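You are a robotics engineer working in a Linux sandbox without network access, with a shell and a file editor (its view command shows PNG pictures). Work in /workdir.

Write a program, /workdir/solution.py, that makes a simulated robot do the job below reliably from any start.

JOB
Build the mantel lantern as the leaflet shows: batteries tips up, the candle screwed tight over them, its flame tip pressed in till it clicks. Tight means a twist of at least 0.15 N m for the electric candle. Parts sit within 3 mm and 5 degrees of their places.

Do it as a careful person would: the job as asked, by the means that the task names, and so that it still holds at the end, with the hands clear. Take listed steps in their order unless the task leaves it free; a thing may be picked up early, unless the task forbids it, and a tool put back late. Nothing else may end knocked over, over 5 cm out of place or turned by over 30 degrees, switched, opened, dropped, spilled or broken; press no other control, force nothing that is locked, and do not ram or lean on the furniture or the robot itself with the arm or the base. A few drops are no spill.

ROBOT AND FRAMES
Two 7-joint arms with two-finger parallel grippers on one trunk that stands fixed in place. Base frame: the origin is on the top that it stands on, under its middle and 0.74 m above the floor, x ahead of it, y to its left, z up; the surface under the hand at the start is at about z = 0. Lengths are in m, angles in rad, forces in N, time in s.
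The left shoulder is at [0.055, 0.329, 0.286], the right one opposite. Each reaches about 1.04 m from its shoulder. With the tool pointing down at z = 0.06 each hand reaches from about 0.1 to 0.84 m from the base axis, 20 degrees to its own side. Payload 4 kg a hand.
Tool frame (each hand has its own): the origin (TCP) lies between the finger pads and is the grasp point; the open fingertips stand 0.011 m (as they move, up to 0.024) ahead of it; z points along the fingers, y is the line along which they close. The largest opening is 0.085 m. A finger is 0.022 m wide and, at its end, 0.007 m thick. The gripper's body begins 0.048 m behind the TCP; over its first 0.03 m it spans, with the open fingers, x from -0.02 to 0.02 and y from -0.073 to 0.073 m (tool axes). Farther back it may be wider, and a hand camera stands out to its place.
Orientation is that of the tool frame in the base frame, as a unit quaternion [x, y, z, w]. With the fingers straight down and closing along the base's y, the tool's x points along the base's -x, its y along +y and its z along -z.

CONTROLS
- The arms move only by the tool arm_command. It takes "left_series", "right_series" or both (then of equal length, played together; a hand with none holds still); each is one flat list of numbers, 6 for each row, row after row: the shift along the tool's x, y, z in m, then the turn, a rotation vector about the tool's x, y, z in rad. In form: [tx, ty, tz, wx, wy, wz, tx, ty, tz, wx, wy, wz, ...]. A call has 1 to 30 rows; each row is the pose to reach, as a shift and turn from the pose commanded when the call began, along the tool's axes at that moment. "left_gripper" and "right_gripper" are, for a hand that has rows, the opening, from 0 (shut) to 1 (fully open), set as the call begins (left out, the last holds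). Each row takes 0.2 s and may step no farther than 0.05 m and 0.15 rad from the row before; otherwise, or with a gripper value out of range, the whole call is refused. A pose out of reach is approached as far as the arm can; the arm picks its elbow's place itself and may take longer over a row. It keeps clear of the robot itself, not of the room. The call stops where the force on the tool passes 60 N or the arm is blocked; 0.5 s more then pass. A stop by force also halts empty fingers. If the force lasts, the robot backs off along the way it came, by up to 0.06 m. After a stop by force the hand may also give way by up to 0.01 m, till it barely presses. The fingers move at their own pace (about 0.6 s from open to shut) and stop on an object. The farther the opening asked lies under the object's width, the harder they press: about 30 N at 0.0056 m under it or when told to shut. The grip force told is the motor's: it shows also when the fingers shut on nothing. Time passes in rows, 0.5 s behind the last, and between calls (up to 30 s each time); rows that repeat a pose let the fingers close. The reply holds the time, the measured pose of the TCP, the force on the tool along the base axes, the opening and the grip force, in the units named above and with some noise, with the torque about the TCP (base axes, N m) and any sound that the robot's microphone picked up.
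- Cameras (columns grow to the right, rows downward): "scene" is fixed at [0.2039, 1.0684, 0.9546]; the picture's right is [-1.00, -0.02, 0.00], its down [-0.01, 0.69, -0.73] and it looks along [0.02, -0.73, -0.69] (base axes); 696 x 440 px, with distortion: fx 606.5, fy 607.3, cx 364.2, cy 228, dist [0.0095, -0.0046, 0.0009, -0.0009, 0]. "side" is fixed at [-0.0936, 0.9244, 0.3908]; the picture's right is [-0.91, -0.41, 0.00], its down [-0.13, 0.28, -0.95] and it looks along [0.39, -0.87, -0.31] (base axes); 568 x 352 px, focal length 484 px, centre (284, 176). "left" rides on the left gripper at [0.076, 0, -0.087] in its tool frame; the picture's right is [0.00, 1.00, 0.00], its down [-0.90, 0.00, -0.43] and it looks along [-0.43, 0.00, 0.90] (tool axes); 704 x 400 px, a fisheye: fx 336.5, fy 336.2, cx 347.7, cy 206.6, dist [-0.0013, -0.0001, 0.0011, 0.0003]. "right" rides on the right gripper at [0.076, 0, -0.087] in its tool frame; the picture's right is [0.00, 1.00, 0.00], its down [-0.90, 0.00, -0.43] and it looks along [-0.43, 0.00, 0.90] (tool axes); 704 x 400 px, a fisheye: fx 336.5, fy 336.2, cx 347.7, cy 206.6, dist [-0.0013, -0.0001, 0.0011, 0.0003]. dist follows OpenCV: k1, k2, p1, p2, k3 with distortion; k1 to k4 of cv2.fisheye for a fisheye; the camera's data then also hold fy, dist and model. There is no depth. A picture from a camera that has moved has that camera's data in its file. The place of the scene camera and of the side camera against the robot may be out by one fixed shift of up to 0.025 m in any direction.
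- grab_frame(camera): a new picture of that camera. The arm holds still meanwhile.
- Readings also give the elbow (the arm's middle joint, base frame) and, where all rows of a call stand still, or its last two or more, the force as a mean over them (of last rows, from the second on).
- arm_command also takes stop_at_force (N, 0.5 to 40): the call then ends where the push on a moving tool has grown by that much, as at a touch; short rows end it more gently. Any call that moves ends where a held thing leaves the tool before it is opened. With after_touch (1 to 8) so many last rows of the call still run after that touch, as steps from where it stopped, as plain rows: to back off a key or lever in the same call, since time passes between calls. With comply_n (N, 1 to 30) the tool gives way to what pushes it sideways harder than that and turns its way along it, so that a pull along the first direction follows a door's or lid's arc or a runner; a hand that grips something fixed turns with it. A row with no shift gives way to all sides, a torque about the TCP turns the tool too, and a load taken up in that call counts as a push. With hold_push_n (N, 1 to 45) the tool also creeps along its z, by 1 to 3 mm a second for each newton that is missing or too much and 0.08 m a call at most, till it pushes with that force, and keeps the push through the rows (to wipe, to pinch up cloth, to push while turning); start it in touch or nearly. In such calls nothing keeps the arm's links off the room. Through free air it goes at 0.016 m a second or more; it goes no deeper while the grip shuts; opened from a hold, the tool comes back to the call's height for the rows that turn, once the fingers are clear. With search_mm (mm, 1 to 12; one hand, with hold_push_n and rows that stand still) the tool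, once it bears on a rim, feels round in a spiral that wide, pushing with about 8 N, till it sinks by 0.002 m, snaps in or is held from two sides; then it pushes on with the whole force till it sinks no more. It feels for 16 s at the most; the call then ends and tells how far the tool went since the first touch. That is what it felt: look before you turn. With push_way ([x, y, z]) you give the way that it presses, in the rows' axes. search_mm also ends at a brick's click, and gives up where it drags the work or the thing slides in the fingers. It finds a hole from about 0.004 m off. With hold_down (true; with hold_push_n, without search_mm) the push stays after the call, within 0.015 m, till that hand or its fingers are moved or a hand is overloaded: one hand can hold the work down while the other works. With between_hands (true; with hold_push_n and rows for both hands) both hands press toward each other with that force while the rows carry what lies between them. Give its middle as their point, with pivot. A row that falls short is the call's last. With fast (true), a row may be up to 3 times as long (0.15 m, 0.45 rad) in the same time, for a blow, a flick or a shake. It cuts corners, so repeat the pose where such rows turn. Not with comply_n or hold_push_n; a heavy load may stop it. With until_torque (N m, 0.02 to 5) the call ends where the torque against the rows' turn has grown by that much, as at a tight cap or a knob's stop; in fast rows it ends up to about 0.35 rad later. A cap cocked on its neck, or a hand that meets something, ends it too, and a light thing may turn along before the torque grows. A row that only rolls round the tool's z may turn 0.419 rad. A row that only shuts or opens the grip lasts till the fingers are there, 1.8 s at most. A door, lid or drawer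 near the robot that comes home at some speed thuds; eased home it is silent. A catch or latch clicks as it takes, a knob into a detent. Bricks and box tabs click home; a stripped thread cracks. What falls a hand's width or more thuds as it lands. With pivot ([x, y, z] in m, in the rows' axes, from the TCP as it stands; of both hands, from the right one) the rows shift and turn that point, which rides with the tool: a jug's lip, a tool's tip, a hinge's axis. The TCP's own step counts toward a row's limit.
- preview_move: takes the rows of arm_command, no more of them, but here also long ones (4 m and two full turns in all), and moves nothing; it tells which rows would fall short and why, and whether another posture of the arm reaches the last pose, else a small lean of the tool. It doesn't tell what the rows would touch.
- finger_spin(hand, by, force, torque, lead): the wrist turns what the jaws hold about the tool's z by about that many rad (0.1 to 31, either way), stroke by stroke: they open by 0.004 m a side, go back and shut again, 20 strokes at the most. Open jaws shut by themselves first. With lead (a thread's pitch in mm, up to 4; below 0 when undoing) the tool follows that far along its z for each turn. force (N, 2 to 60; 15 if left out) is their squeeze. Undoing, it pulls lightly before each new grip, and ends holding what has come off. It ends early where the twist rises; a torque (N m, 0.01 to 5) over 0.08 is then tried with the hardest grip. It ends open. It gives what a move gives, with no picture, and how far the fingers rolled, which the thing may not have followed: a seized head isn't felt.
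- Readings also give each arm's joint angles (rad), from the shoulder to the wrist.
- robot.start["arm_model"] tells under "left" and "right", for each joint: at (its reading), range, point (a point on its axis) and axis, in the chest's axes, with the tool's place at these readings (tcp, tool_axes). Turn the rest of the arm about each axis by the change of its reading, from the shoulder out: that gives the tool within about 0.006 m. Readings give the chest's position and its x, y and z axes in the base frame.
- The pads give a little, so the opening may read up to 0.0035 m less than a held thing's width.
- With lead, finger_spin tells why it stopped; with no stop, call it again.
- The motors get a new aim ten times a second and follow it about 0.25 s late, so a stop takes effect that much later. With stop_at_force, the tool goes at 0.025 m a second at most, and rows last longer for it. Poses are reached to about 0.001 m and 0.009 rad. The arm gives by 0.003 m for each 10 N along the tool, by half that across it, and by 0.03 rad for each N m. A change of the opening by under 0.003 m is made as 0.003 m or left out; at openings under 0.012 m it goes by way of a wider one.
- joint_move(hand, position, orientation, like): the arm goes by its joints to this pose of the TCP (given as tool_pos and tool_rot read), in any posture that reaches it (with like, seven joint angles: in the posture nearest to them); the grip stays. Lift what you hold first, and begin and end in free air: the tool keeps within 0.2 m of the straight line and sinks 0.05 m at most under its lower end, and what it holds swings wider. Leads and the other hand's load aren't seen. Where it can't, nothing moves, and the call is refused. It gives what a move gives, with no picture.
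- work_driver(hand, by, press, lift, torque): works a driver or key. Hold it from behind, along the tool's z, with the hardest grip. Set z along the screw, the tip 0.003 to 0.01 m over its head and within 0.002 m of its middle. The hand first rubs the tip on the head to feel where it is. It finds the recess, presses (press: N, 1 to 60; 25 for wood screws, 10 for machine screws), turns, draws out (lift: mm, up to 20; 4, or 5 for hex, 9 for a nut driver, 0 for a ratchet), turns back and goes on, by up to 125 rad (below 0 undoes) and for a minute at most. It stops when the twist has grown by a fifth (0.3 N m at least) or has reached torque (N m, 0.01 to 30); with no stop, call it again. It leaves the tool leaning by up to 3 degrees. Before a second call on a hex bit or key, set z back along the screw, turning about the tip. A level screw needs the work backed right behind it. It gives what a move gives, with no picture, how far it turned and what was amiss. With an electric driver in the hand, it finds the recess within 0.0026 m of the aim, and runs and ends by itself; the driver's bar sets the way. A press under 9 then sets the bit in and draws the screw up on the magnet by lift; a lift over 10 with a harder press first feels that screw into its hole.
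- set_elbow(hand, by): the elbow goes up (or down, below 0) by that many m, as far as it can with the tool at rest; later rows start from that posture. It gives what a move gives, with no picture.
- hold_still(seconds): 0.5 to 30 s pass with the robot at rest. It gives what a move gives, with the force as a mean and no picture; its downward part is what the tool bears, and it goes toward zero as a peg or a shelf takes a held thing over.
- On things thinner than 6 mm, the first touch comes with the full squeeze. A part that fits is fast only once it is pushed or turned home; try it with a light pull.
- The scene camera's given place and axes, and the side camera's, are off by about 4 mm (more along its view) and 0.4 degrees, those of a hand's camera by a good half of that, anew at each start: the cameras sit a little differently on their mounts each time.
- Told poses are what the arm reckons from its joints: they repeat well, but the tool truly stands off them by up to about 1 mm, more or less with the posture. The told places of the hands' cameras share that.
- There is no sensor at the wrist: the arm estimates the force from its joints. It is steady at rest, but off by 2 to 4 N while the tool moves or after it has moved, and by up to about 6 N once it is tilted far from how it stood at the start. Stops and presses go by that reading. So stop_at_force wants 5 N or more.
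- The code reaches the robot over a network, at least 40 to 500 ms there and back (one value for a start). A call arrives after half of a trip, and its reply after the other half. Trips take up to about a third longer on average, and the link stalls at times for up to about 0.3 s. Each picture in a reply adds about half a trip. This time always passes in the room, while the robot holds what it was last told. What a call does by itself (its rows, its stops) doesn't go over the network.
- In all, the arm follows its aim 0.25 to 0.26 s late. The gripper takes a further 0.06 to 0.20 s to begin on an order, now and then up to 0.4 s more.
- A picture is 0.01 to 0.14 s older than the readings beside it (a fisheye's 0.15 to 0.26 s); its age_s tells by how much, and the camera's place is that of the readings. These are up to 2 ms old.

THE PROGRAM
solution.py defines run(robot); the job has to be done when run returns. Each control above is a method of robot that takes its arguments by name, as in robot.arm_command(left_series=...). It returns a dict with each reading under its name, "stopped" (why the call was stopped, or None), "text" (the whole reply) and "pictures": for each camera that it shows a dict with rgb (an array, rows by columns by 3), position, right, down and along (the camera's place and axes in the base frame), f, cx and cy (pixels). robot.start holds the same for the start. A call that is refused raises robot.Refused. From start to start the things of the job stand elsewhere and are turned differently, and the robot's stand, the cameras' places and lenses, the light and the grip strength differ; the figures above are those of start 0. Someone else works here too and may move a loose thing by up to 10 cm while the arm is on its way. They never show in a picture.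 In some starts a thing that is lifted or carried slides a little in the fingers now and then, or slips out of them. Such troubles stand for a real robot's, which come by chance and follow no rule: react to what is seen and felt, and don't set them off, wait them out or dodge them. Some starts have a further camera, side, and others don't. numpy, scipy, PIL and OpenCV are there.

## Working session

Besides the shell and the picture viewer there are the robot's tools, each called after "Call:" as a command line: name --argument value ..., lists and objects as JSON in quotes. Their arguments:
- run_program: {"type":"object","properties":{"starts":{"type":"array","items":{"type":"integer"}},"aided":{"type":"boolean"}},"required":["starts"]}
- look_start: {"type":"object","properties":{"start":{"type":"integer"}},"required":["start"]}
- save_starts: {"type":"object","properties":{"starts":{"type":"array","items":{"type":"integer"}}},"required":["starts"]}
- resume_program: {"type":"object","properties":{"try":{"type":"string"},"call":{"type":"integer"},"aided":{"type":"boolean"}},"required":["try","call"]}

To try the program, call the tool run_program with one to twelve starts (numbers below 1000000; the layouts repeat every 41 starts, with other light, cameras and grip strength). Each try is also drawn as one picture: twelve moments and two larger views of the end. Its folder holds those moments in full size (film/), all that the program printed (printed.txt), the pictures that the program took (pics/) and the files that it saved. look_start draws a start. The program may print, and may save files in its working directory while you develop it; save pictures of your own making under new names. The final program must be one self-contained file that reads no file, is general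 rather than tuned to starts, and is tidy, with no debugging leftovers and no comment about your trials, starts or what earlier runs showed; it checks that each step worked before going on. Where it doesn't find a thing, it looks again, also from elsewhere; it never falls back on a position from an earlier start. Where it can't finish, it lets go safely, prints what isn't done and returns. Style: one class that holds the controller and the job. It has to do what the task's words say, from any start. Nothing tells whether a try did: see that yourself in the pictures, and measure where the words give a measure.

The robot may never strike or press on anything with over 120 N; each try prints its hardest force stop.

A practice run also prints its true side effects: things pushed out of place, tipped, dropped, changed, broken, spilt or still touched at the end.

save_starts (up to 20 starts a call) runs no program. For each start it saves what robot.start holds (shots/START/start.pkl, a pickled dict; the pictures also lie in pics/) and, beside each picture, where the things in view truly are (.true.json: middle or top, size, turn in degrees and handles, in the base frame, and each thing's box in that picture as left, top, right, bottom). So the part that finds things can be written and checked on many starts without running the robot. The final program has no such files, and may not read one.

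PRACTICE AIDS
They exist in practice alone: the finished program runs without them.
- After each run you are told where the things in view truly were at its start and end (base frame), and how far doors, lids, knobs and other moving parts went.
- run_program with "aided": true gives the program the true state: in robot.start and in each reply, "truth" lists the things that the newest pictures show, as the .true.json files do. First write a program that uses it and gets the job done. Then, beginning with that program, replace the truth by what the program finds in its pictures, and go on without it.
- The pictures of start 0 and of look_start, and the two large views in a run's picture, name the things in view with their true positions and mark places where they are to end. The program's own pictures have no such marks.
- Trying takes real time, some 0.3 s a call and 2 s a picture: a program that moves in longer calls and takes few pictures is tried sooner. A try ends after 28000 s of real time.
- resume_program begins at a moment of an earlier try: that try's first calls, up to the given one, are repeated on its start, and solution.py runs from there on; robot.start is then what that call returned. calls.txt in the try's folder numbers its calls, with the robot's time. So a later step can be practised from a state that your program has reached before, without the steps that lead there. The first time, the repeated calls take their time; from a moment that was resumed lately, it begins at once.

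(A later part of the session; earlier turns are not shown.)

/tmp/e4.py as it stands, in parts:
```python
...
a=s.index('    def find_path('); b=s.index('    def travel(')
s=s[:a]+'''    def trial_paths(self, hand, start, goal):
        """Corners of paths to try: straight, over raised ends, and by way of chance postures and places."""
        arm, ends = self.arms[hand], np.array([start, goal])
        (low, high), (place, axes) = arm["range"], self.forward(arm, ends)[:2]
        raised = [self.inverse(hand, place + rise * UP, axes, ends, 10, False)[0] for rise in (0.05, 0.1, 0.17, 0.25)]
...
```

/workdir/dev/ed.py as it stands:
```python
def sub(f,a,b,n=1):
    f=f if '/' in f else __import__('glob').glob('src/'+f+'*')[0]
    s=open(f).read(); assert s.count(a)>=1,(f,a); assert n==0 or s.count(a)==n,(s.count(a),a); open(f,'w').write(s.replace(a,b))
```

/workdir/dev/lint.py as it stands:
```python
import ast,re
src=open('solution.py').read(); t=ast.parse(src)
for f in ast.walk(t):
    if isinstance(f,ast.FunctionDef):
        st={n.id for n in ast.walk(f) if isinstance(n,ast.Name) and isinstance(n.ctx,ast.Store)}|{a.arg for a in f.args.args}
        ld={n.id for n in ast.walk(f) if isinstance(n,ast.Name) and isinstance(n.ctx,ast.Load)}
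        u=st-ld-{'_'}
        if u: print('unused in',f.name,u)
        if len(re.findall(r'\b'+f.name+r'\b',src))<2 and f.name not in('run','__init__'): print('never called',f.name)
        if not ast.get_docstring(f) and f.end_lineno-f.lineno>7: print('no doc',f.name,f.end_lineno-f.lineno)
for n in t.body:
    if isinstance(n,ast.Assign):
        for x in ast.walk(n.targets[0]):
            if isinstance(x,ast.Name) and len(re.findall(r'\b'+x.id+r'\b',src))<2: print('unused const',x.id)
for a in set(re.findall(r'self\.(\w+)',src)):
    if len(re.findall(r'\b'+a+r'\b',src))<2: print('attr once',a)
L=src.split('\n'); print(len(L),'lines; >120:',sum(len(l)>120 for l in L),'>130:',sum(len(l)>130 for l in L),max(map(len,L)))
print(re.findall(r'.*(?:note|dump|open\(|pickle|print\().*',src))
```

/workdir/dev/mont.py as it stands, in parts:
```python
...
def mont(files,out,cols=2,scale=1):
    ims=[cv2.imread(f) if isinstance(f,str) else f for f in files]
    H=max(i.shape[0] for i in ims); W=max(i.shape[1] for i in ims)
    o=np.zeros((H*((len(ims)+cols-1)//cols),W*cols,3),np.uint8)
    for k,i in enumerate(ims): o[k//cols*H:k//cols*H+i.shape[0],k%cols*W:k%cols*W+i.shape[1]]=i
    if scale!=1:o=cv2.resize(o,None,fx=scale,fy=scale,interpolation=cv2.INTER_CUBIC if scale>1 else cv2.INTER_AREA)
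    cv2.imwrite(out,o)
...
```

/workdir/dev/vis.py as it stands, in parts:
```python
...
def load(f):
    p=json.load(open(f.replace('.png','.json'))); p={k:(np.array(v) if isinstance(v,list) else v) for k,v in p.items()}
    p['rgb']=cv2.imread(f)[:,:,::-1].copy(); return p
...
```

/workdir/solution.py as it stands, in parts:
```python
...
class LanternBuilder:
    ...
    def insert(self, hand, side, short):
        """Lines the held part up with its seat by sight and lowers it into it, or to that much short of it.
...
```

Call:
run_program --starts '[208,210,213,214,216,217,219,220,221,222,223,246]'

```text
start 208: the program ran to its end; ended at 713 s after 384 calls; force stops 0; side effects: none; picture: runs/043_start208/film.png
truly, at the start (base frame, m): lantern foot middle [0.441, 0.017, 0.025], turned -166.0 degrees; battery middle [0.659, -0.103, 0.025], turned 7.0 degrees; battery middle [0.556, -0.091, 0.025], turned 149.0 degrees; frosted glass chimney middle [0.308, 0.24, 0.068], turned 27.0 degrees; lantern roof middle [0.297, -0.021, 0.025], turned 21.0 degrees; electric candle middle [0.848, 0.075, 0.023], turned 160.0 degrees; flame tip middle [0.676, 0.159, 0.007], turned 47.0 degrees; leaflet middle [0.509, -0.264, 0.133], turned 171.0 degrees; parts block middle [0.635, 0.06, 0.009], turned -180.0 degrees
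truly, at the end (base frame, m): lantern foot middle [0.441, 0.018, 0.025], turned -170.0 degrees; battery middle [0.432, 0.016, 0.045], turned 56.0 degrees; battery middle [0.449, 0.019, 0.045], turned 145.0 degrees; frosted glass chimney middle [0.441, 0.018, 0.088], turned -26.0 degrees; lantern roof middle [0.442, 0.017, 0.171], turned 37.0 degrees; electric candle middle [0.441, 0.018, 0.058], turned -139.0 degrees; flame tip middle [0.441, 0.018, 0.107], turned -140.0 degrees; parts block middle [0.635, 0.06, 0.009], turned -180.0 degrees; leaflet middle [0.509, -0.264, 0.133], turned 171.0 degrees
The lantern is built.

start 210: the program ran to its end; ended at 701 s after 420 calls; force stops 0; side effects: none; picture: runs/043_start210/film.png
truly, at the start (base frame, m): lantern foot middle [0.467, -0.119, 0.025], turned -2.0 degrees; battery middle [0.291, 0.015, 0.025], turned -47.0 degrees; battery middle [0.286, -0.157, 0.025], turned -154.0 degrees; frosted glass chimney middle [0.684, 0.023, 0.068], turned -20.0 degrees; lantern roof middle [0.59, -0.242, 0.025], turned 167.0 degrees; electric candle middle [0.082, -0.076, 0.023], turned -104.0 degrees; flame tip middle [0.559, 0.008, 0.007], turned 106.0 degrees; parts block middle [0.265, -0.06, 0.009], turned 0.0 degrees; leaflet middle [0.552, 0.247, 0.133], turned -9.0 degrees
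truly, at the end (base frame, m): lantern foot middle [0.467, -0.118, 0.025], turned -6.0 degrees; battery middle [0.459, -0.117, 0.045], turned 14.0 degrees; battery middle [0.476, -0.119, 0.045], turned -137.0 degrees; frosted glass chimney middle [0.468, -0.119, 0.088], turned -24.0 degrees; lantern roof middle [0.468, -0.118, 0.171], turned -173.0 degrees; electric candle middle [0.467, -0.118, 0.058], turned 137.0 degrees; flame tip middle [0.467, -0.118, 0.107], turned -60.0 degrees; leaflet middle [0.552, 0.247, 0.133], turned -9.0 degrees; parts block middle [0.265, -0.06, 0.009], turned 0.0 degrees
The lantern is built.

start 213: the program ran to its end; ended at 580 s after 340 calls; force stops 0; side effects: none; picture: runs/043_start213/film.png
truly, at the start (base frame, m): lantern foot middle [0.487, -0.077, 0.025], turned -65.0 degrees; battery middle [0.153, 0.08, 0.025], turned 74.0 degrees; battery middle [0.228, 0.018, 0.025], turned 42.0 degrees; frosted glass chimney middle [0.638, 0.055, 0.068], turned 141.0 degrees; lantern roof middle [0.657, -0.169, 0.025], turned 159.0 degrees; electric candle middle [0.14, -0.168, 0.023], turned -167.0 degrees; flame tip middle [0.365, -0.123, 0.007], turned -12.0 degrees; leaflet middle [0.508, 0.274, 0.133], turned 15.0 degrees; parts block middle [0.281, -0.146, 0.009], turned 9.0 degrees
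truly, at the end (base frame, m): lantern foot middle [0.487, -0.077, 0.025], turned -66.0 degrees; battery middle [0.49, -0.085, 0.045], turned -51.0 degrees; battery middle [0.483, -0.069, 0.045], turned 10.0 degrees; frosted glass chimney middle [0.486, -0.077, 0.088], turned 136.0 degrees; lantern roof middle [0.487, -0.076, 0.171], turned 179.0 degrees; electric candle middle [0.487, -0.077, 0.058], turned 143.0 degrees; flame tip middle [0.487, -0.077, 0.107], turned -157.0 degrees; parts block middle [0.25, -0.144, 0.009], turned 6.0 degrees; leaflet middle [0.508, 0.274, 0.133], turned 15.0 degrees
The lantern is built.

start 214: the program ran to its end; ended at 658 s after 369 calls; force stops 0; side effects: none; picture: runs/043_start214/film.png
truly, at the start (base frame, m): lantern foot middle [0.46, -0.084, 0.025], turned 77.0 degrees; battery middle [0.082, 0.072, 0.025], turned -10.0 degrees; battery middle [0.475, 0.01, 0.025], turned 57.0 degrees; frosted glass chimney middle [0.68, 0.021, 0.068], turned 31.0 degrees; lantern roof middle [0.692, -0.08, 0.025], turned -162.0 degrees; electric candle middle [0.307, 0.024, 0.023], turned 40.0 degrees; flame tip middle [0.593, 0.018, 0.007], turned 122.0 degrees; leaflet middle [0.387, 0.245, 0.133], turned 18.0 degrees; parts block middle [0.265, -0.06, 0.009], turned 0.0 degrees
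truly, at the end (base frame, m): lantern foot middle [0.46, -0.084, 0.025], turned 74.0 degrees; battery middle [0.458, -0.092, 0.045], turned -165.0 degrees; battery middle [0.463, -0.075, 0.045], turned 46.0 degrees; frosted glass chimney middle [0.46, -0.084, 0.088], turned 10.0 degrees; lantern roof middle [0.46, -0.084, 0.171], turned -150.0 degrees; electric candle middle [0.46, -0.084, 0.058], turned 71.0 degrees; flame tip middle [0.46, -0.084, 0.107], turned -79.0 degrees; parts block middle [0.265, -0.06, 0.009], turned 0.0 degrees; leaflet middle [0.387, 0.245, 0.133], turned 18.0 degrees
The lantern is built.

start 216: the program ran to its end; ended at 709 s after 386 calls; force stops 0; side effects: none; picture: runs/043_start216/film.png
truly, at the start (base frame, m): lantern foot middle [0.467, -0.022, 0.025], turned 14.0 degrees; battery middle [0.729, -0.06, 0.025], turned -61.0 degrees; battery middle [0.288, -0.079, 0.025], turned 25.0 degrees; frosted glass chimney middle [0.235, 0.139, 0.068], turned 62.0 degrees; lantern roof middle [0.388, 0.109, 0.025], turned -80.0 degrees; electric candle middle [0.847, 0.112, 0.023], turned 136.0 degrees; flame tip middle [0.678, 0.15, 0.007], turned 10.0 degrees; leaflet middle [0.486, -0.278, 0.133], turned 180.0 degrees; parts block middle [0.635, 0.06, 0.009], turned -180.0 degrees
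truly, at the end (base frame, m): lantern foot middle [0.468, -0.021, 0.025], turned 12.0 degrees; battery middle [0.46, -0.023, 0.045], turned -12.0 degrees; battery middle [0.476, -0.019, 0.045], turned 46.0 degrees; frosted glass chimney middle [0.468, -0.021, 0.088], turned 33.0 degrees; lantern roof middle [0.468, -0.021, 0.171], turned -100.0 degrees; electric candle middle [0.468, -0.021, 0.058], turned -156.0 degrees; flame tip middle [0.468, -0.021, 0.107], turned -140.0 degrees; parts block middle [0.635, 0.06, 0.009], turned -180.0 degrees; leaflet middle [0.486, -0.278, 0.133], turned 180.0 degrees
The lantern is built.

start 217: the program ran to its end; ended at 574 s after 346 calls; force stops 0; side effects: none; picture: runs/043_start217/film.png
truly, at the start (base frame, m): lantern foot middle [0.291, -0.062, 0.025], turned 8.0 degrees; battery middle [0.155, -0.118, 0.025], turned 145.0 degrees; battery middle [0.163, 0.211, 0.025], turned -99.0 degrees; frosted glass chimney middle [0.284, -0.393, 0.068], turned 15.0 degrees; lantern roof middle [0.172, -0.22, 0.025], turned -126.0 degrees; electric candle middle [0.256, 0.346, 0.023], turned 89.0 degrees; flame tip middle [0.249, 0.051, 0.007], turned -162.0 degrees; leaflet middle [0.553, -0.119, 0.133], turned -106.0 degrees; parts block middle [0.279, 0.155, 0.009], turned -84.0 degrees
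truly, at the end (base frame, m): lantern foot middle [0.292, -0.062, 0.025], turned 4.0 degrees; battery middle [0.3, -0.061, 0.045], turned 165.0 degrees; frosted glass chimney middle [0.292, -0.062, 0.088], turned 88.0 degrees; lantern roof middle [0.292, -0.063, 0.171], turned -106.0 degrees; electric candle middle [0.292, -0.062, 0.058], turned 43.0 degrees; flame tip middle [0.292, -0.062, 0.107], turned 94.0 degrees; leaflet middle [0.553, -0.119, 0.133], turned -106.0 degrees; parts block middle [0.279, 0.155, 0.009], turned -84.0 degrees
The lantern is built.

start 219: the program ran to its end; ended at 706 s after 372 calls; force stops 0; side effects: none; picture: runs/043_start219/film.png
truly, at the start (base frame, m): lantern foot middle [0.459, 0.038, 0.025], turned -77.0 degrees; battery middle [0.614, 0.153, 0.025], turned 65.0 degrees; battery middle [0.366, 0.024, 0.025], turned -65.0 degrees; frosted glass chimney middle [0.165, 0.123, 0.068], turned -93.0 degrees; lantern roof middle [0.587, -0.104, 0.025], turned 103.0 degrees; electric candle middle [0.811, 0.028, 0.023], turned -95.0 degrees; flame tip middle [0.707, 0.129, 0.007], turned 116.0 degrees; leaflet middle [0.417, -0.266, 0.133], turned 179.0 degrees; parts block middle [0.635, 0.06, 0.009], turned 180.0 degrees
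truly, at the end (base frame, m): lantern foot middle [0.459, 0.038, 0.025], turned -78.0 degrees; battery middle [0.461, 0.029, 0.045], turned 76.0 degrees; battery middle [0.457, 0.046, 0.045], turned -58.0 degrees; frosted glass chimney middle [0.459, 0.038, 0.088], turned -125.0 degrees; lantern roof middle [0.46, 0.038, 0.171], turned 121.0 degrees; electric candle middle [0.459, 0.038, 0.058], turned 96.0 degrees; flame tip middle [0.459, 0.038, 0.107], turned 42.0 degrees; parts block middle [0.635, 0.06, 0.009], turned 180.0 degrees; leaflet middle [0.417, -0.266, 0.133], turned 179.0 degrees
The lantern is built.

start 220: the program ran to its end; ended at 599 s after 361 calls; force stops 0; side effects: none; picture: runs/043_start220/film.png
truly, at the start (base frame, m): lantern foot middle [0.501, -0.148, 0.025], turned 94.0 degrees; battery middle [0.348, 0.025, 0.025], turned 139.0 degrees; battery middle [0.443, 0.014, 0.025], turned 114.0 degrees; frosted glass chimney middle [0.745, -0.142, 0.068], turned 139.0 degrees; lantern roof middle [0.691, -0.017, 0.025], turned 4.0 degrees; electric candle middle [0.298, -0.185, 0.023], turned 117.0 degrees; flame tip middle [0.313, 0.023, 0.007], turned -139.0 degrees; leaflet middle [0.376, 0.209, 0.133], turned 5.0 degrees; parts block middle [0.265, -0.06, 0.009], turned 0.0 degrees
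truly, at the end (base frame, m): lantern foot middle [0.501, -0.148, 0.025], turned 89.0 degrees; battery middle [0.502, -0.14, 0.045], turned 105.0 degrees; battery middle [0.501, -0.157, 0.045], turned 117.0 degrees; frosted glass chimney middle [0.502, -0.149, 0.088], turned 150.0 degrees; lantern roof middle [0.502, -0.148, 0.171], turned 3.0 degrees; electric candle middle [0.501, -0.148, 0.058], turned -92.0 degrees; flame tip middle [0.501, -0.148, 0.107], turned 158.0 degrees; leaflet middle [0.376, 0.209, 0.133], turned 5.0 degrees; parts block middle [0.265, -0.06, 0.009], turned 0.0 degrees
The lantern is built.

start 221: the program ran to its end; ended at 729 s after 410 calls; force stops 0; side effects: none; picture: runs/043_start221/film.png
truly, at the start (base frame, m): lantern foot middle [0.485, -0.031, 0.025], turned 3.0 degrees; battery middle [0.146, -0.091, 0.025], turned 171.0 degrees; battery middle [0.394, -0.119, 0.025], turned -138.0 degrees; frosted glass chimney middle [0.719, 0.081, 0.068], turned 117.0 degrees; lantern roof middle [0.627, -0.136, 0.025], turned -173.0 degrees; electric candle middle [0.287, 0.029, 0.023], turned -159.0 degrees; flame tip middle [0.156, -0.019, 0.007], turned -106.0 degrees; leaflet middle [0.521, 0.261, 0.133], turned -4.0 degrees; parts block middle [0.265, -0.06, 0.009], turned 0.0 degrees
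truly, at the end (base frame, m): lantern foot middle [0.482, -0.034, 0.025], turned -3.0 degrees; battery middle [0.474, -0.034, 0.045], turned 165.0 degrees; battery middle [0.49, -0.034, 0.045], turned -140.0 degrees; frosted glass chimney middle [0.482, -0.034, 0.088], turned 95.0 degrees; lantern roof middle [0.482, -0.034, 0.171], turned -158.0 degrees; electric candle middle [0.482, -0.034, 0.058], turned -158.0 degrees; flame tip middle [0.482, -0.034, 0.107], turned 117.0 degrees; leaflet middle [0.521, 0.261, 0.133], turned -4.0 degrees; parts block middle [0.265, -0.06, 0.009], turned 0.0 degrees
Setback: the chimney does not sit in the fingers as it did
The lantern is built.

start 222: the program ran to its end; ended at 667 s after 375 calls; force stops 0; side effects: none; picture: runs/043_start222/film.png
truly, at the start (base frame, m): lantern foot middle [0.478, 0.019, 0.025], turned -105.0 degrees; battery middle [0.392, -0.21, 0.025], turned 107.0 degrees; battery middle [0.112, -0.043, 0.025], turned 21.0 degrees; frosted glass chimney middle [0.605, -0.02, 0.068], turned 28.0 degrees; lantern roof middle [0.681, -0.154, 0.025], turned -113.0 degrees; electric candle middle [0.29, 0.01, 0.023], turned 80.0 degrees; flame tip middle [0.324, -0.06, 0.007], turned -36.0 degrees; leaflet middle [0.524, 0.244, 0.133], turned 9.0 degrees; parts block middle [0.234, -0.054, 0.009], turned -5.0 degrees
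truly, at the end (base frame, m): lantern foot middle [0.478, 0.019, 0.025], turned -107.0 degrees; battery middle [0.481, 0.028, 0.045], turned 132.0 degrees; battery middle [0.475, 0.011, 0.045], turned 139.0 degrees; frosted glass chimney middle [0.477, 0.019, 0.088], turned 36.0 degrees; lantern roof middle [0.478, 0.02, 0.171], turned -86.0 degrees; electric candle middle [0.478, 0.019, 0.058], turned -125.0 degrees; flame tip middle [0.478, 0.019, 0.107], turned -150.0 degrees; parts block middle [0.204, -0.051, 0.009], turned -6.0 degrees; leaflet middle [0.524, 0.244, 0.133], turned 9.0 degrees
Setback: the flame is not where it was
The lantern is built.

start 223: the program ran to its end; ended at 647 s after 376 calls; force stops 0; side effects: none; picture: runs/043_start223/film.png
truly, at the start (base frame, m): lantern foot middle [0.41, -0.031, 0.025], turned -91.0 degrees; battery middle [0.535, 0.075, 0.025], turned 81.0 degrees; battery middle [0.521, 0.038, 0.025], turned -32.0 degrees; frosted glass chimney middle [0.235, 0.2, 0.068], turned 27.0 degrees; lantern roof middle [0.378, 0.084, 0.025], turned 176.0 degrees; electric candle middle [0.809, -0.016, 0.023], turned -3.0 degrees; flame tip middle [0.554, -0.017, 0.007], turned 85.0 degrees; leaflet middle [0.411, -0.261, 0.133], turned -171.0 degrees; parts block middle [0.635, 0.06, 0.009], turned 180.0 degrees
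truly, at the end (base frame, m): lantern foot middle [0.409, -0.031, 0.025], turned -96.0 degrees; battery middle [0.408, -0.04, 0.045], turned 60.0 degrees; battery middle [0.409, -0.022, 0.045], turned -50.0 degrees; frosted glass chimney middle [0.409, -0.031, 0.088], turned -1.0 degrees; lantern roof middle [0.41, -0.031, 0.171], turned 160.0 degrees; electric candle middle [0.409, -0.031, 0.058], turned 65.0 degrees; flame tip middle [0.409, -0.031, 0.107], turned -157.0 degrees; leaflet middle [0.411, -0.261, 0.133], turned -171.0 degrees; parts block middle [0.635, 0.06, 0.009], turned 180.0 degrees
The lantern is built.

start 246: the program ran to its end; ended at 662 s after 372 calls; force stops 0; side effects: none; picture: runs/043_start246/film.png
truly, at the start (base frame, m): lantern foot middle [0.232, 0.047, 0.025], turned -64.0 degrees; battery middle [0.185, 0.339, 0.025], turned 109.0 degrees; battery middle [0.339, 0.154, 0.025], turned -171.0 degrees; frosted glass chimney middle [0.187, -0.176, 0.068], turned -12.0 degrees; lantern roof middle [0.287, -0.173, 0.025], turned 106.0 degrees; electric candle middle [0.297, 0.491, 0.023], turned 13.0 degrees; flame tip middle [0.334, 0.399, 0.007], turned 98.0 degrees; leaflet middle [0.486, 0.001, 0.133], turned -88.0 degrees; parts block middle [0.24, 0.235, 0.009], turned -90.0 degrees
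truly, at the end (base frame, m): lantern foot middle [0.233, 0.048, 0.025], turned -68.0 degrees; battery middle [0.237, 0.04, 0.045], turned 89.0 degrees; battery middle [0.23, 0.056, 0.045], turned -160.0 degrees; frosted glass chimney middle [0.233, 0.048, 0.088], turned 12.0 degrees; lantern roof middle [0.234, 0.048, 0.171], turned 118.0 degrees; electric candle middle [0.233, 0.048, 0.058], turned 48.0 degrees; flame tip middle [0.233, 0.048, 0.107], turned 78.0 degrees; leaflet middle [0.486, 0.001, 0.133], turned -88.0 degrees; parts block middle [0.24, 0.235, 0.009], turned -90.0 degrees
Setback: the candle is not where it was
The lantern is built.
```

```bash
cd /workdir; cp solution.py dev/good_043.py; cp solution.py dev/old_solution.py; cat dev/strip.py; python3 dev/strip.py; python3 -m py_compile solution.py; python3 dev/lint.py | cut -c1-900; grep -n "note\|dump\|pickle\|open(\|log.txt" solution.py | grep -v opening | head; python3 -m pyflakes solution.py 2>&1 | head; diff solution.py dev/good_043.py | grep "^<" | head -20
```

```text
# builds the final solution.py from src without the debugging
import glob,re
s=''.join(open(f).read() for f in sorted(glob.glob('src/*.py')))
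a=s.index('    def note(self'); b=s.index('    def send(self')
s=s[:a]+s[b:]
s=re.sub(r'        if reply.get\("heard"\) or reply.get\("stopped"\) and.*\n','',s)
s=re.sub(r'(?m)^ *self\.(note|dump)\(.*\n','',s)
s=s.replace('except self.robot.Refused as refusal:','except self.robot.Refused:')
s=s.replace('''        reply = self.move(hand, self.pose(hand)[0] - drop * UP''','''        self.move(hand, self.pose(hand)[0] - drop * UP''')
open('solution.py','w').write(s)
no doc __init__ 19
1777 lines; >120: 1 >130: 0 122
['                print("Setback:", setback)', '            print("The lantern is built.")', '            print(f"Not done: {\', \'.join(left)} ({setback}).")', '            print(f"The hands are not clear ({setback}).")']
python3.13: No module named pyflakes
<             except self.robot.Refused:
<         self.move(hand, self.pose(hand)[0] - drop * UP, step=step, stop_at_force=force)
```

```bash
cd /workdir; awk 'length>120{print FILENAME":"FNR": "$0}' src/*.py | grep -v "self.note\|print(f\"\[\|keep = "; python3 - <<'E'
import ast,re
s=open('solution.py').read(); t=ast.parse(s)
# unused locals and methods
for f in ast.walk(t):
    if isinstance(f,ast.FunctionDef):
        st={n.id for n in ast.walk(f) if isinstance(n,ast.Name) and isinstance(n.ctx,ast.Store)}
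        ld={n.id for n in ast.walk(f) if isinstance(n,ast.Name) and isinstance(n.ctx,ast.Load)}
        args={a.arg for a in f.args.args}-{'self'}
        u=(st|args)-ld-{'_'}
        if u: print(f.name,u)
        if len(re.findall(r'\b'+f.name+r'\b',s))<2: print('unused',f.name)
for n in t.body:
    if isinstance(n,ast.Assign):
        for x in ast.walk(n.targets[0]):
            if isinstance(x,ast.Name) and len(re.findall(r'\b'+x.id+r'\b',s))<2: print('unused const',x.id)
E
grep -n "#" solution.py | grep -v "# ----" | cut -c1-170 | sed 's/  */ /g'
```

```text
src/10_motion.py:18:         self.leeway = 0.0                                    # how far a plan may take the fingertips into things' margins
unused run
unused __init__
18:PLAY = 0.012 # how much wider than a part the fingers go round it
19:CAMERA_AT = np.array([0.076, 0.0, -0.087]) # in the tool frame
22:TABLE_MIDDLE, TABLE_SPAN = (0.42, 0.0), 0.62 # the square that the arms can reach
24:# Each part's section (radius, height along its axis), and the corners of it that show as edges.
36:# Cylinders (radius, from, to along the axis) that stand for each part as an obstacle.
45:# How each part is gripped: its width, the pinch's height on it, the fingertips' reach past the pinch, the best lean.
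49:# Heights of each part's lower end: above all that it goes over, where its fit begins, and in its seat.
52:PROUD = {"battery": 0.022, "flame": 0.008, "roof": 0.006} # how high these may stand and still be pressed home
54:TIGHT, SCREWED_DOWN = 0.27, 0.02 # the candle's twist in N m, and its height then
56:# Colours, told against the table's wood; "free" is space through which some view sees that wood.
58:# What each part looks like: a colour with the rings (radius, height) that have it.
139: self.mount = {hand: np.zeros(6) for hand in HANDS} # how each hand camera sits off its told place
142: self.parts = {} # name -> (base, axis) of what is not in a hand
143: self.seated = [] # the parts that are built in
144: self.missing = {} # name -> where to look for it first
146: self.block, self.block_shifted = None, False # the parts block's place and angle
147: self.restless = 0.0 # how far plans vary after a setback
148: self.leeway = 0.0 # how far a plan may take the fingertips into things' margins
149: self.blocked = [] # (hand, side) that did not serve to seat the present part
150: self.held = {hand: None for hand in HANDS} # (name, base, axis) in the tool frame
151: self.room = {"unseen": self.convex([UP, -level(0.0)], [0.27, -0.12]), # guesses till the first look
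750: if kind_of(name) == "battery" and name in self.in_hands(): # a bore's rim would pass for its edge
923: built_in = pose[0][2] > 0.015 and pose[1][2] > 0.7 # other parts then spoil its colours
983: if axis[2] < -0.7: # upside down, it is taken by its foot end to be laid down
1237: self.room = {"behind": self.convex([level(0.0)], [-0.24])} # the arms stay out of what was not looked at
1433: if kind_of(name) == "battery": # its blue tells how far it stands out of the bore
1440: credible = stands(far[1][0]) or near[1][1] < 0.56 and kind_of(name) != "battery" # not its neighbour
1468: thin = GRIP[kind_of(name)][0] < 0.02 and abs(axis[2]) < 0.7 # the fingers then feel for the table
1647: for past in (0.004, 0.007, 0.01, 0.013, 0.016): # the arm gives by 3 mm for each 10 N
1658: if kind_of(name) == "battery": # it is wedged and has to come out again
1671: if not plan and name == "chimney" and self.parts[name][1][2] < 0.7: # either end may be its top
1687: if not self.on_lantern(self.parts[name][0]): # another look may show it elsewhere
```

```bash
cd /workdir; python3 - <<'E'
import sys; sys.path.insert(0,'dev')
from ed import sub
sub('10',"# how far a plan may take the fingertips into things' margins","# how far a plan may cut into things' margins")
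E
python3 dev/strip.py; python3 -m py_compile solution.py; python3 dev/lint.py | sed -n 2p; cp solution.py dev/final_a.py; md5sum solution.py
```

```text
1777 lines; >120: 0 >130: 0 120
18042d7b83ca0af7da16a7bac3aed210  solution.py
```

Call:
run_program --starts '[30,31,32,33,34,35,36,37,38,39,40]'

```text
start 30: the program ran to its end; ended at 692 s after 421 calls; force stops 0; side effects: none; picture: runs/044_start30/film.png
truly, at the start (base frame, m): lantern foot middle [0.449, -0.011, 0.025], turned 108.0 degrees; battery middle [0.138, -0.127, 0.025], turned 178.0 degrees; battery middle [0.337, 0.078, 0.025], turned -20.0 degrees; frosted glass chimney middle [0.605, 0.027, 0.068], turned 95.0 degrees; lantern roof middle [0.553, -0.175, 0.025], turned 126.0 degrees; electric candle middle [0.106, 0.028, 0.023], turned -34.0 degrees; flame tip middle [0.224, -0.116, 0.007], turned -86.0 degrees; leaflet middle [0.455, 0.221, 0.133], turned 6.0 degrees; parts block middle [0.265, -0.06, 0.009], turned 0.0 degrees
truly, at the end (base frame, m): lantern foot middle [0.449, -0.011, 0.025], turned 107.0 degrees; battery middle [0.452, -0.019, 0.045], turned -96.0 degrees; battery middle [0.446, -0.003, 0.045], turned -34.0 degrees; frosted glass chimney middle [0.448, -0.011, 0.088], turned 80.0 degrees; lantern roof middle [0.448, -0.011, 0.171], turned 150.0 degrees; electric candle middle [0.449, -0.011, 0.058], turned -73.0 degrees; flame tip middle [0.449, -0.011, 0.107], turned 160.0 degrees; parts block middle [0.265, -0.06, 0.009], turned 0.0 degrees; leaflet middle [0.455, 0.221, 0.133], turned 6.0 degrees
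Setback: the fingers did not close on the flame
Setback: the flame is not where it was
The lantern is built.

start 31: the program ran to its end; ended at 1065 s after 686 calls; force stops 0; side effects: none; picture: runs/044_start31/film.png
truly, at the start (base frame, m): lantern foot middle [0.182, 0.125, 0.025], turned -5.0 degrees; battery middle [0.153, 0.483, 0.025], turned -142.0 degrees; battery middle [0.18, -0.05, 0.025], turned -46.0 degrees; frosted glass chimney middle [0.192, -0.233, 0.068], turned -117.0 degrees; lantern roof middle [0.108, -0.07, 0.025], turned 94.0 degrees; electric candle middle [0.336, 0.197, 0.023], turned 0.0 degrees; flame tip middle [0.228, -0.023, 0.007], turned -137.0 degrees; leaflet middle [0.522, 0.021, 0.133], turned -92.0 degrees; parts block middle [0.24, 0.285, 0.009], turned -90.0 degrees
truly, at the end (base frame, m): lantern foot middle [0.183, 0.126, 0.025], turned -9.0 degrees; battery middle [0.191, 0.125, 0.045], turned 162.0 degrees; battery middle [0.175, 0.128, 0.045], turned -62.0 degrees; frosted glass chimney middle [0.184, 0.127, 0.088], turned 127.0 degrees; lantern roof middle [0.184, 0.126, 0.171], turned 114.0 degrees; electric candle middle [0.183, 0.126, 0.058], turned -67.0 degrees; flame tip middle [0.183, 0.126, 0.107], turned -55.0 degrees; parts block middle [0.24, 0.285, 0.009], turned -90.0 degrees; leaflet middle [0.522, 0.021, 0.133], turned -92.0 degrees
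Setback: the candle does not sit in the fingers as it did
Setback: the candle did not go into its seat
Setback: the candle did not go into its seat
Setback: the candle does not sit in the fingers as it did
Setback: the candle does not sit in the fingers as it did
Setback: the candle cannot be seated from this grip
Setback: the candle is not where it was
Setback: the roof slipped out of the fingers
The lantern is built.

start 32: the program ran to its end; ended at 594 s after 356 calls; force stops 0; side effects: none; picture: runs/044_start32/film.png
truly, at the start (base frame, m): lantern foot middle [0.285, -0.045, 0.025], turned 2.0 degrees; battery middle [0.153, 0.048, 0.025], turned 38.0 degrees; battery middle [0.122, 0.241, 0.025], turned 71.0 degrees; frosted glass chimney middle [0.272, -0.29, 0.068], turned -59.0 degrees; lantern roof middle [0.309, -0.187, 0.025], turned 69.0 degrees; electric candle middle [0.467, 0.115, 0.023], turned -145.0 degrees; flame tip middle [0.16, -0.236, 0.007], turned -115.0 degrees; leaflet middle [0.515, -0.176, 0.133], turned -100.0 degrees
truly, at the end (base frame, m): lantern foot middle [0.285, -0.044, 0.025], turned 0.0 degrees; battery middle [0.276, -0.044, 0.045], turned 25.0 degrees; battery middle [0.294, -0.045, 0.045], turned 153.0 degrees; frosted glass chimney middle [0.285, -0.045, 0.088], turned -23.0 degrees; lantern roof middle [0.285, -0.044, 0.171], turned 85.0 degrees; electric candle middle [0.285, -0.044, 0.058], turned 32.0 degrees; flame tip middle [0.285, -0.044, 0.107], turned 1.0 degrees; parts block middle [0.24, 0.135, 0.009], turned -90.0 degrees; leaflet middle [0.515, -0.176, 0.133], turned -100.0 degrees
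Setback: the flame is not where it was
The lantern is built.

start 33: the program ran to its end; ended at 592 s after 339 calls; force stops 0; side effects: none; picture: runs/044_start33/film.png
truly, at the start (base frame, m): lantern foot middle [0.525, -0.016, 0.025], turned 107.0 degrees; battery middle [0.241, 0.02, 0.025], turned -175.0 degrees; battery middle [0.226, -0.196, 0.025], turned -101.0 degrees; frosted glass chimney middle [0.804, 0.073, 0.068], turned -59.0 degrees; lantern roof middle [0.718, -0.119, 0.025], turned 120.0 degrees; electric candle middle [0.12, -0.074, 0.023], turned 141.0 degrees; flame tip middle [0.323, 0.01, 0.007], turned 22.0 degrees; leaflet middle [0.533, 0.264, 0.133], turned -1.0 degrees; parts block middle [0.265, -0.06, 0.009], turned 0.0 degrees
truly, at the end (base frame, m): lantern foot middle [0.524, -0.016, 0.025], turned 105.0 degrees; battery middle [0.526, -0.024, 0.045], turned -165.0 degrees; battery middle [0.523, -0.007, 0.045], turned -59.0 degrees; frosted glass chimney middle [0.523, -0.017, 0.088], turned -75.0 degrees; lantern roof middle [0.524, -0.016, 0.171], turned 132.0 degrees; electric candle middle [0.524, -0.016, 0.058], turned 47.0 degrees; flame tip middle [0.524, -0.016, 0.107], turned 139.0 degrees; leaflet middle [0.533, 0.264, 0.133], turned -1.0 degrees; parts block middle [0.265, -0.06, 0.009], turned 0.0 degrees
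The lantern is built.

start 34: the program ran to its end; ended at 730 s after 369 calls; force stops 0; side effects: none; picture: runs/044_start34/film.png
truly, at the start (base frame, m): lantern foot middle [0.283, -0.055, 0.025], turned -16.0 degrees; battery middle [0.116, -0.001, 0.025], turned -159.0 degrees; battery middle [0.033, 0.152, 0.025], turned -146.0 degrees; frosted glass chimney middle [0.251, -0.222, 0.068], turned 66.0 degrees; lantern roof middle [0.118, -0.097, 0.025], turned -25.0 degrees; electric candle middle [0.3, 0.301, 0.023], turned 175.0 degrees; flame tip middle [0.292, 0.144, 0.007], turned -124.0 degrees; leaflet middle [0.489, 0.08, 0.133], turned -84.0 degrees; parts block middle [0.19, 0.185, 0.009], turned -90.0 degrees
truly, at the end (base frame, m): lantern foot middle [0.283, -0.055, 0.025], turned -18.0 degrees; battery middle [0.292, -0.057, 0.045], turned -177.0 degrees; battery middle [0.275, -0.052, 0.045], turned 180.0 degrees; frosted glass chimney middle [0.283, -0.055, 0.088], turned 81.0 degrees; lantern roof middle [0.283, -0.056, 0.171], turned -1.0 degrees; electric candle middle [0.283, -0.055, 0.058], turned 104.0 degrees; flame tip middle [0.283, -0.055, 0.107], turned 94.0 degrees; leaflet middle [0.489, 0.08, 0.133], turned -84.0 degrees; parts block middle [0.19, 0.185, 0.009], turned -90.0 degrees
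Setback: the candle is not where it was
Setback: the flame is not where it was
The lantern is built.

start 35: the program ran to its end; ended at 675 s after 403 calls; force stops 0; side effects: none; picture: runs/044_start35/film.png
truly, at the start (base frame, m): lantern foot middle [0.437, 0.134, 0.025], turned -84.0 degrees; battery middle [0.456, 0.004, 0.025], turned 33.0 degrees; battery middle [0.654, -0.032, 0.025], turned 53.0 degrees; frosted glass chimney middle [0.054, 0.123, 0.068], turned -2.0 degrees; lantern roof middle [0.28, -0.024, 0.025], turned -107.0 degrees; electric candle middle [0.743, -0.075, 0.023], turned 37.0 degrees; flame tip middle [0.705, 0.009, 0.007], turned 142.0 degrees; leaflet middle [0.411, -0.251, 0.133], turned -169.0 degrees; parts block middle [0.635, 0.06, 0.009], turned -180.0 degrees
truly, at the end (base frame, m): lantern foot middle [0.438, 0.133, 0.025], turned -87.0 degrees; battery middle [0.438, 0.142, 0.045], turned 42.0 degrees; battery middle [0.438, 0.125, 0.045], turned 105.0 degrees; frosted glass chimney middle [0.437, 0.134, 0.088], turned -47.0 degrees; lantern roof middle [0.438, 0.133, 0.171], turned -87.0 degrees; electric candle middle [0.438, 0.133, 0.058], turned 48.0 degrees; flame tip middle [0.438, 0.133, 0.107], turned -134.0 degrees; leaflet middle [0.411, -0.251, 0.133], turned -169.0 degrees; parts block middle [0.635, 0.089, 0.009], turned 180.0 degrees
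Setback: the chimney slipped out of the fingers
Setback: the roof slipped out of the fingers
The lantern is built.

start 36: the program ran to its end; ended at 615 s after 345 calls; force stops 0; side effects: none; picture: runs/044_start36/film.png
truly, at the start (base frame, m): lantern foot middle [0.472, 0.149, 0.025], turned -12.0 degrees; battery middle [0.447, 0.026, 0.025], turned 81.0 degrees; battery middle [0.644, -0.008, 0.025], turned 154.0 degrees; frosted glass chimney middle [0.227, 0.04, 0.068], turned -77.0 degrees; lantern roof middle [0.324, 0.225, 0.025], turned -47.0 degrees; electric candle middle [0.802, -0.051, 0.023], turned 126.0 degrees; flame tip middle [0.312, -0.004, 0.007], turned 153.0 degrees; leaflet middle [0.565, -0.256, 0.133], turned 176.0 degrees; parts block middle [0.635, 0.06, 0.009], turned -180.0 degrees
truly, at the end (base frame, m): lantern foot middle [0.472, 0.15, 0.025], turned -14.0 degrees; battery middle [0.464, 0.152, 0.045], turned 115.0 degrees; battery middle [0.48, 0.148, 0.045], turned -140.0 degrees; frosted glass chimney middle [0.472, 0.149, 0.088], turned -42.0 degrees; lantern roof middle [0.473, 0.15, 0.171], turned -60.0 degrees; electric candle middle [0.472, 0.15, 0.058], turned 162.0 degrees; flame tip middle [0.472, 0.15, 0.107], turned -124.0 degrees; parts block middle [0.635, 0.06, 0.009], turned -180.0 degrees; leaflet middle [0.565, -0.256, 0.133], turned 176.0 degrees
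Setback: the chimney does not sit in the fingers as it did
The lantern is built.

start 37: the program ran to its end; ended at 658 s after 382 calls; force stops 0; side effects: none; picture: runs/044_start37/film.png
truly, at the start (base frame, m): lantern foot middle [0.432, 0.047, 0.025], turned -105.0 degrees; battery middle [0.497, -0.062, 0.025], turned -166.0 degrees; battery middle [0.373, -0.185, 0.025], turned 8.0 degrees; frosted glass chimney middle [0.646, 0.116, 0.068], turned -180.0 degrees; lantern roof middle [0.666, -0.104, 0.025], turned 119.0 degrees; electric candle middle [0.133, 0.017, 0.023], turned -152.0 degrees; flame tip middle [0.587, 0.06, 0.007], turned 99.0 degrees; leaflet middle [0.457, 0.26, 0.133], turned 0.0 degrees; parts block middle [0.265, -0.06, 0.009], turned 0.0 degrees
truly, at the end (base frame, m): lantern foot middle [0.432, 0.047, 0.025], turned -108.0 degrees; battery middle [0.429, 0.039, 0.045], turned -165.0 degrees; battery middle [0.436, 0.055, 0.045], turned 29.0 degrees; frosted glass chimney middle [0.433, 0.047, 0.088], turned 164.0 degrees; lantern roof middle [0.433, 0.047, 0.171], turned 147.0 degrees; electric candle middle [0.432, 0.047, 0.058], turned -87.0 degrees; flame tip middle [0.432, 0.047, 0.107], turned -52.0 degrees; leaflet middle [0.457, 0.26, 0.133], turned 0.0 degrees; parts block middle [0.265, -0.06, 0.009], turned 0.0 degrees
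The lantern is built.

start 38: the program ran to its end; ended at 787 s after 396 calls; force stops 0; side effects: none; picture: runs/044_start38/film.png
truly, at the start (base frame, m): lantern foot middle [0.457, -0.137, 0.025], turned 35.0 degrees; battery middle [0.435, 0.009, 0.025], turned -146.0 degrees; battery middle [0.205, 0.032, 0.025], turned 144.0 degrees; frosted glass chimney middle [0.743, -0.172, 0.068], turned -38.0 degrees; lantern roof middle [0.649, -0.071, 0.025], turned 81.0 degrees; electric candle middle [0.105, -0.155, 0.023], turned 47.0 degrees; flame tip middle [0.337, 0.04, 0.007], turned -59.0 degrees; leaflet middle [0.467, 0.202, 0.133], turned 2.0 degrees; parts block middle [0.265, -0.06, 0.009], turned 0.0 degrees
truly, at the end (base frame, m): lantern foot middle [0.457, -0.138, 0.025], turned 33.0 degrees; battery middle [0.464, -0.133, 0.045], turned -160.0 degrees; battery middle [0.45, -0.142, 0.045], turned 78.0 degrees; frosted glass chimney middle [0.457, -0.138, 0.088], turned -25.0 degrees; lantern roof middle [0.458, -0.138, 0.171], turned 81.0 degrees; electric candle middle [0.457, -0.138, 0.058], turned 180.0 degrees; flame tip middle [0.457, -0.138, 0.107], turned -4.0 degrees; leaflet middle [0.467, 0.202, 0.133], turned 2.0 degrees; parts block middle [0.265, -0.06, 0.009], turned 0.0 degrees
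Setback: the flame is not where it was
The lantern is built.

start 39: the program ran to its end; ended at 865 s after 514 calls; force stops 0; side effects: none; picture: runs/044_start39/film.png
truly, at the start (base frame, m): lantern foot middle [0.367, 0.054, 0.025], turned 103.0 degrees; battery middle [0.494, -0.046, 0.025], turned -84.0 degrees; battery middle [0.513, -0.008, 0.025], turned 63.0 degrees; frosted glass chimney middle [0.809, -0.029, 0.068], turned 143.0 degrees; lantern roof middle [0.556, -0.181, 0.025], turned -71.0 degrees; electric candle middle [0.335, -0.155, 0.023], turned -95.0 degrees; flame tip middle [0.161, 0.016, 0.007], turned -74.0 degrees; leaflet middle [0.49, 0.283, 0.133], turned 3.0 degrees; parts block middle [0.265, -0.06, 0.009], turned 0.0 degrees
truly, at the end (base frame, m): lantern foot middle [0.368, 0.055, 0.025], turned 99.0 degrees; battery middle [0.367, 0.063, 0.045], turned -63.0 degrees; battery middle [0.369, 0.046, 0.045], turned 77.0 degrees; frosted glass chimney middle [0.367, 0.055, 0.088], turned 56.0 degrees; lantern roof middle [0.367, 0.056, 0.171], turned -37.0 degrees; electric candle middle [0.368, 0.055, 0.058], turned -57.0 degrees; flame tip middle [0.368, 0.055, 0.107], turned -55.0 degrees; parts block middle [0.265, -0.06, 0.009], turned 0.0 degrees; leaflet middle [0.49, 0.283, 0.133], turned 3.0 degrees
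Setback: the battery 2 slipped out of the fingers
Setback: the battery 2 is not where it was
Setback: the chimney did not go into its seat
The lantern is built.

start 40: the program ran to its end; ended at 751 s after 348 calls; force stops 0; side effects: none; picture: runs/044_start40/film.png
truly, at the start (base frame, m): lantern foot middle [0.453, -0.088, 0.025], turned -17.0 degrees; battery middle [0.115, -0.059, 0.025], turned -109.0 degrees; battery middle [0.164, -0.159, 0.025], turned 149.0 degrees; frosted glass chimney middle [0.791, 0.025, 0.068], turned -57.0 degrees; lantern roof middle [0.642, -0.037, 0.025], turned 169.0 degrees; electric candle middle [0.388, 0.063, 0.023], turned 43.0 degrees; flame tip middle [0.658, -0.119, 0.007], turned -128.0 degrees; leaflet middle [0.507, 0.282, 0.133], turned 15.0 degrees; parts block middle [0.265, -0.06, 0.009], turned 0.0 degrees
truly, at the end (base frame, m): lantern foot middle [0.452, -0.088, 0.025], turned -20.0 degrees; battery middle [0.46, -0.091, 0.045], turned -67.0 degrees; battery middle [0.444, -0.085, 0.045], turned 174.0 degrees; frosted glass chimney middle [0.451, -0.088, 0.088], turned -69.0 degrees; lantern roof middle [0.452, -0.088, 0.171], turned 179.0 degrees; electric candle middle [0.452, -0.088, 0.058], turned 171.0 degrees; flame tip middle [0.452, -0.088, 0.107], turned -60.0 degrees; parts block middle [0.265, -0.06, 0.009], turned 0.0 degrees; leaflet middle [0.507, 0.282, 0.133], turned 15.0 degrees
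The lantern is built.
```

```bash
cd /workdir; ls runs/044_start31 runs/044_start31/film | tr '\n' ' '; cat > dev/t42.py <<'E'
import cv2,glob,json,numpy as np,sys
sys.path.insert(0,'dev'); from mont import mont
F={30:(.449,-.011),31:(.183,.126),32:(.285,-.044),33:(.524,-.016),34:(.283,-.055),35:(.438,.133),36:(.472,.15),37:(.432,.047),38:(.457,-.138),39:(.368,.055),40:(.452,-.088)}
def crop(f,P,span,size=200):
    c=json.load(open(f.replace('.png','.json'))); l=np.array([c['right'],c['down'],c['along']])@(P-c['position']); r=np.hypot(*l[:2]); a=np.arctan2(r,l[2])
    u=np.array([c['cx'],c['cy']])+c['f']*a*l[:2]/r; n=int(span/np.linalg.norm(l)*336)
    return cv2.resize(cv2.getRectSubPix(cv2.imread(f),(n,n),tuple(map(float,u))),(size,size),interpolation=cv2.INTER_CUBIC),u,np.linalg.norm(l)
A,B=[],[]
for s,xy in F.items():
    fs=sorted([f for f in glob.glob(f'runs/044_start{s}/pics/*.png') if '/000_' not in f],key=lambda f:int(f.split('/')[-1].split('_')[0]))
    im=crop(fs[-2],np.r_[xy,.1],.24)[0]; cv2.putText(im,str(s),(3,14),0,.5,(0,255,255)); A.append(im)
    # the last near view in which the holder is still uncovered: pale holder, no cream candle at the top
    calls=open(f'runs/044_start{s}/calls.txt').read().split('\n'); spin=[int(l.split()[0]) for l in calls if 'finger_spin' in l]
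    best=None
    for f in fs[16:]:
        k=int(f.split('/')[-1].split('_')[0])
        if k>spin[0]: break
        im,u,d=crop(f,np.r_[xy,.055],.07)
        b=im.astype(int); blue=((b[...,0]-b[...,2])>25)[50:150,50:150].mean()
        if d<.33 and 30<u[0]<670 and 30<u[1]<370 and blue>.002: best=im
    if best is not None: cv2.putText(best,str(s),(3,14),0,.5,(0,255,255)); B.append(best)
    print(s,'finger_spin calls',len(spin))
mont(A+[0*A[0]]+B,'v/a.png',6,1)
E
python3 dev/t42.py | tr '\n' ';'
```

```text
runs/044_start31: calls.txt film film.png pics printed.txt solution.py  runs/044_start31/film: 00_0s.png 01_35s.png 02_69s.png 03_116s.png 04_172s.png 05_252s.png 06_315s.png 07_433s.png 08_595s.png 09_826s.png 10_924s.png 11_1065s.png 30 finger_spin calls 1;31 finger_spin calls 1;32 finger_spin calls 1;33 finger_spin calls 1;34 finger_spin calls 1;35 finger_spin calls 1;36 finger_spin calls 1;37 finger_spin calls 1;38 finger_spin calls 1;39 finger_spin calls 1;40 finger_spin calls 1;
```

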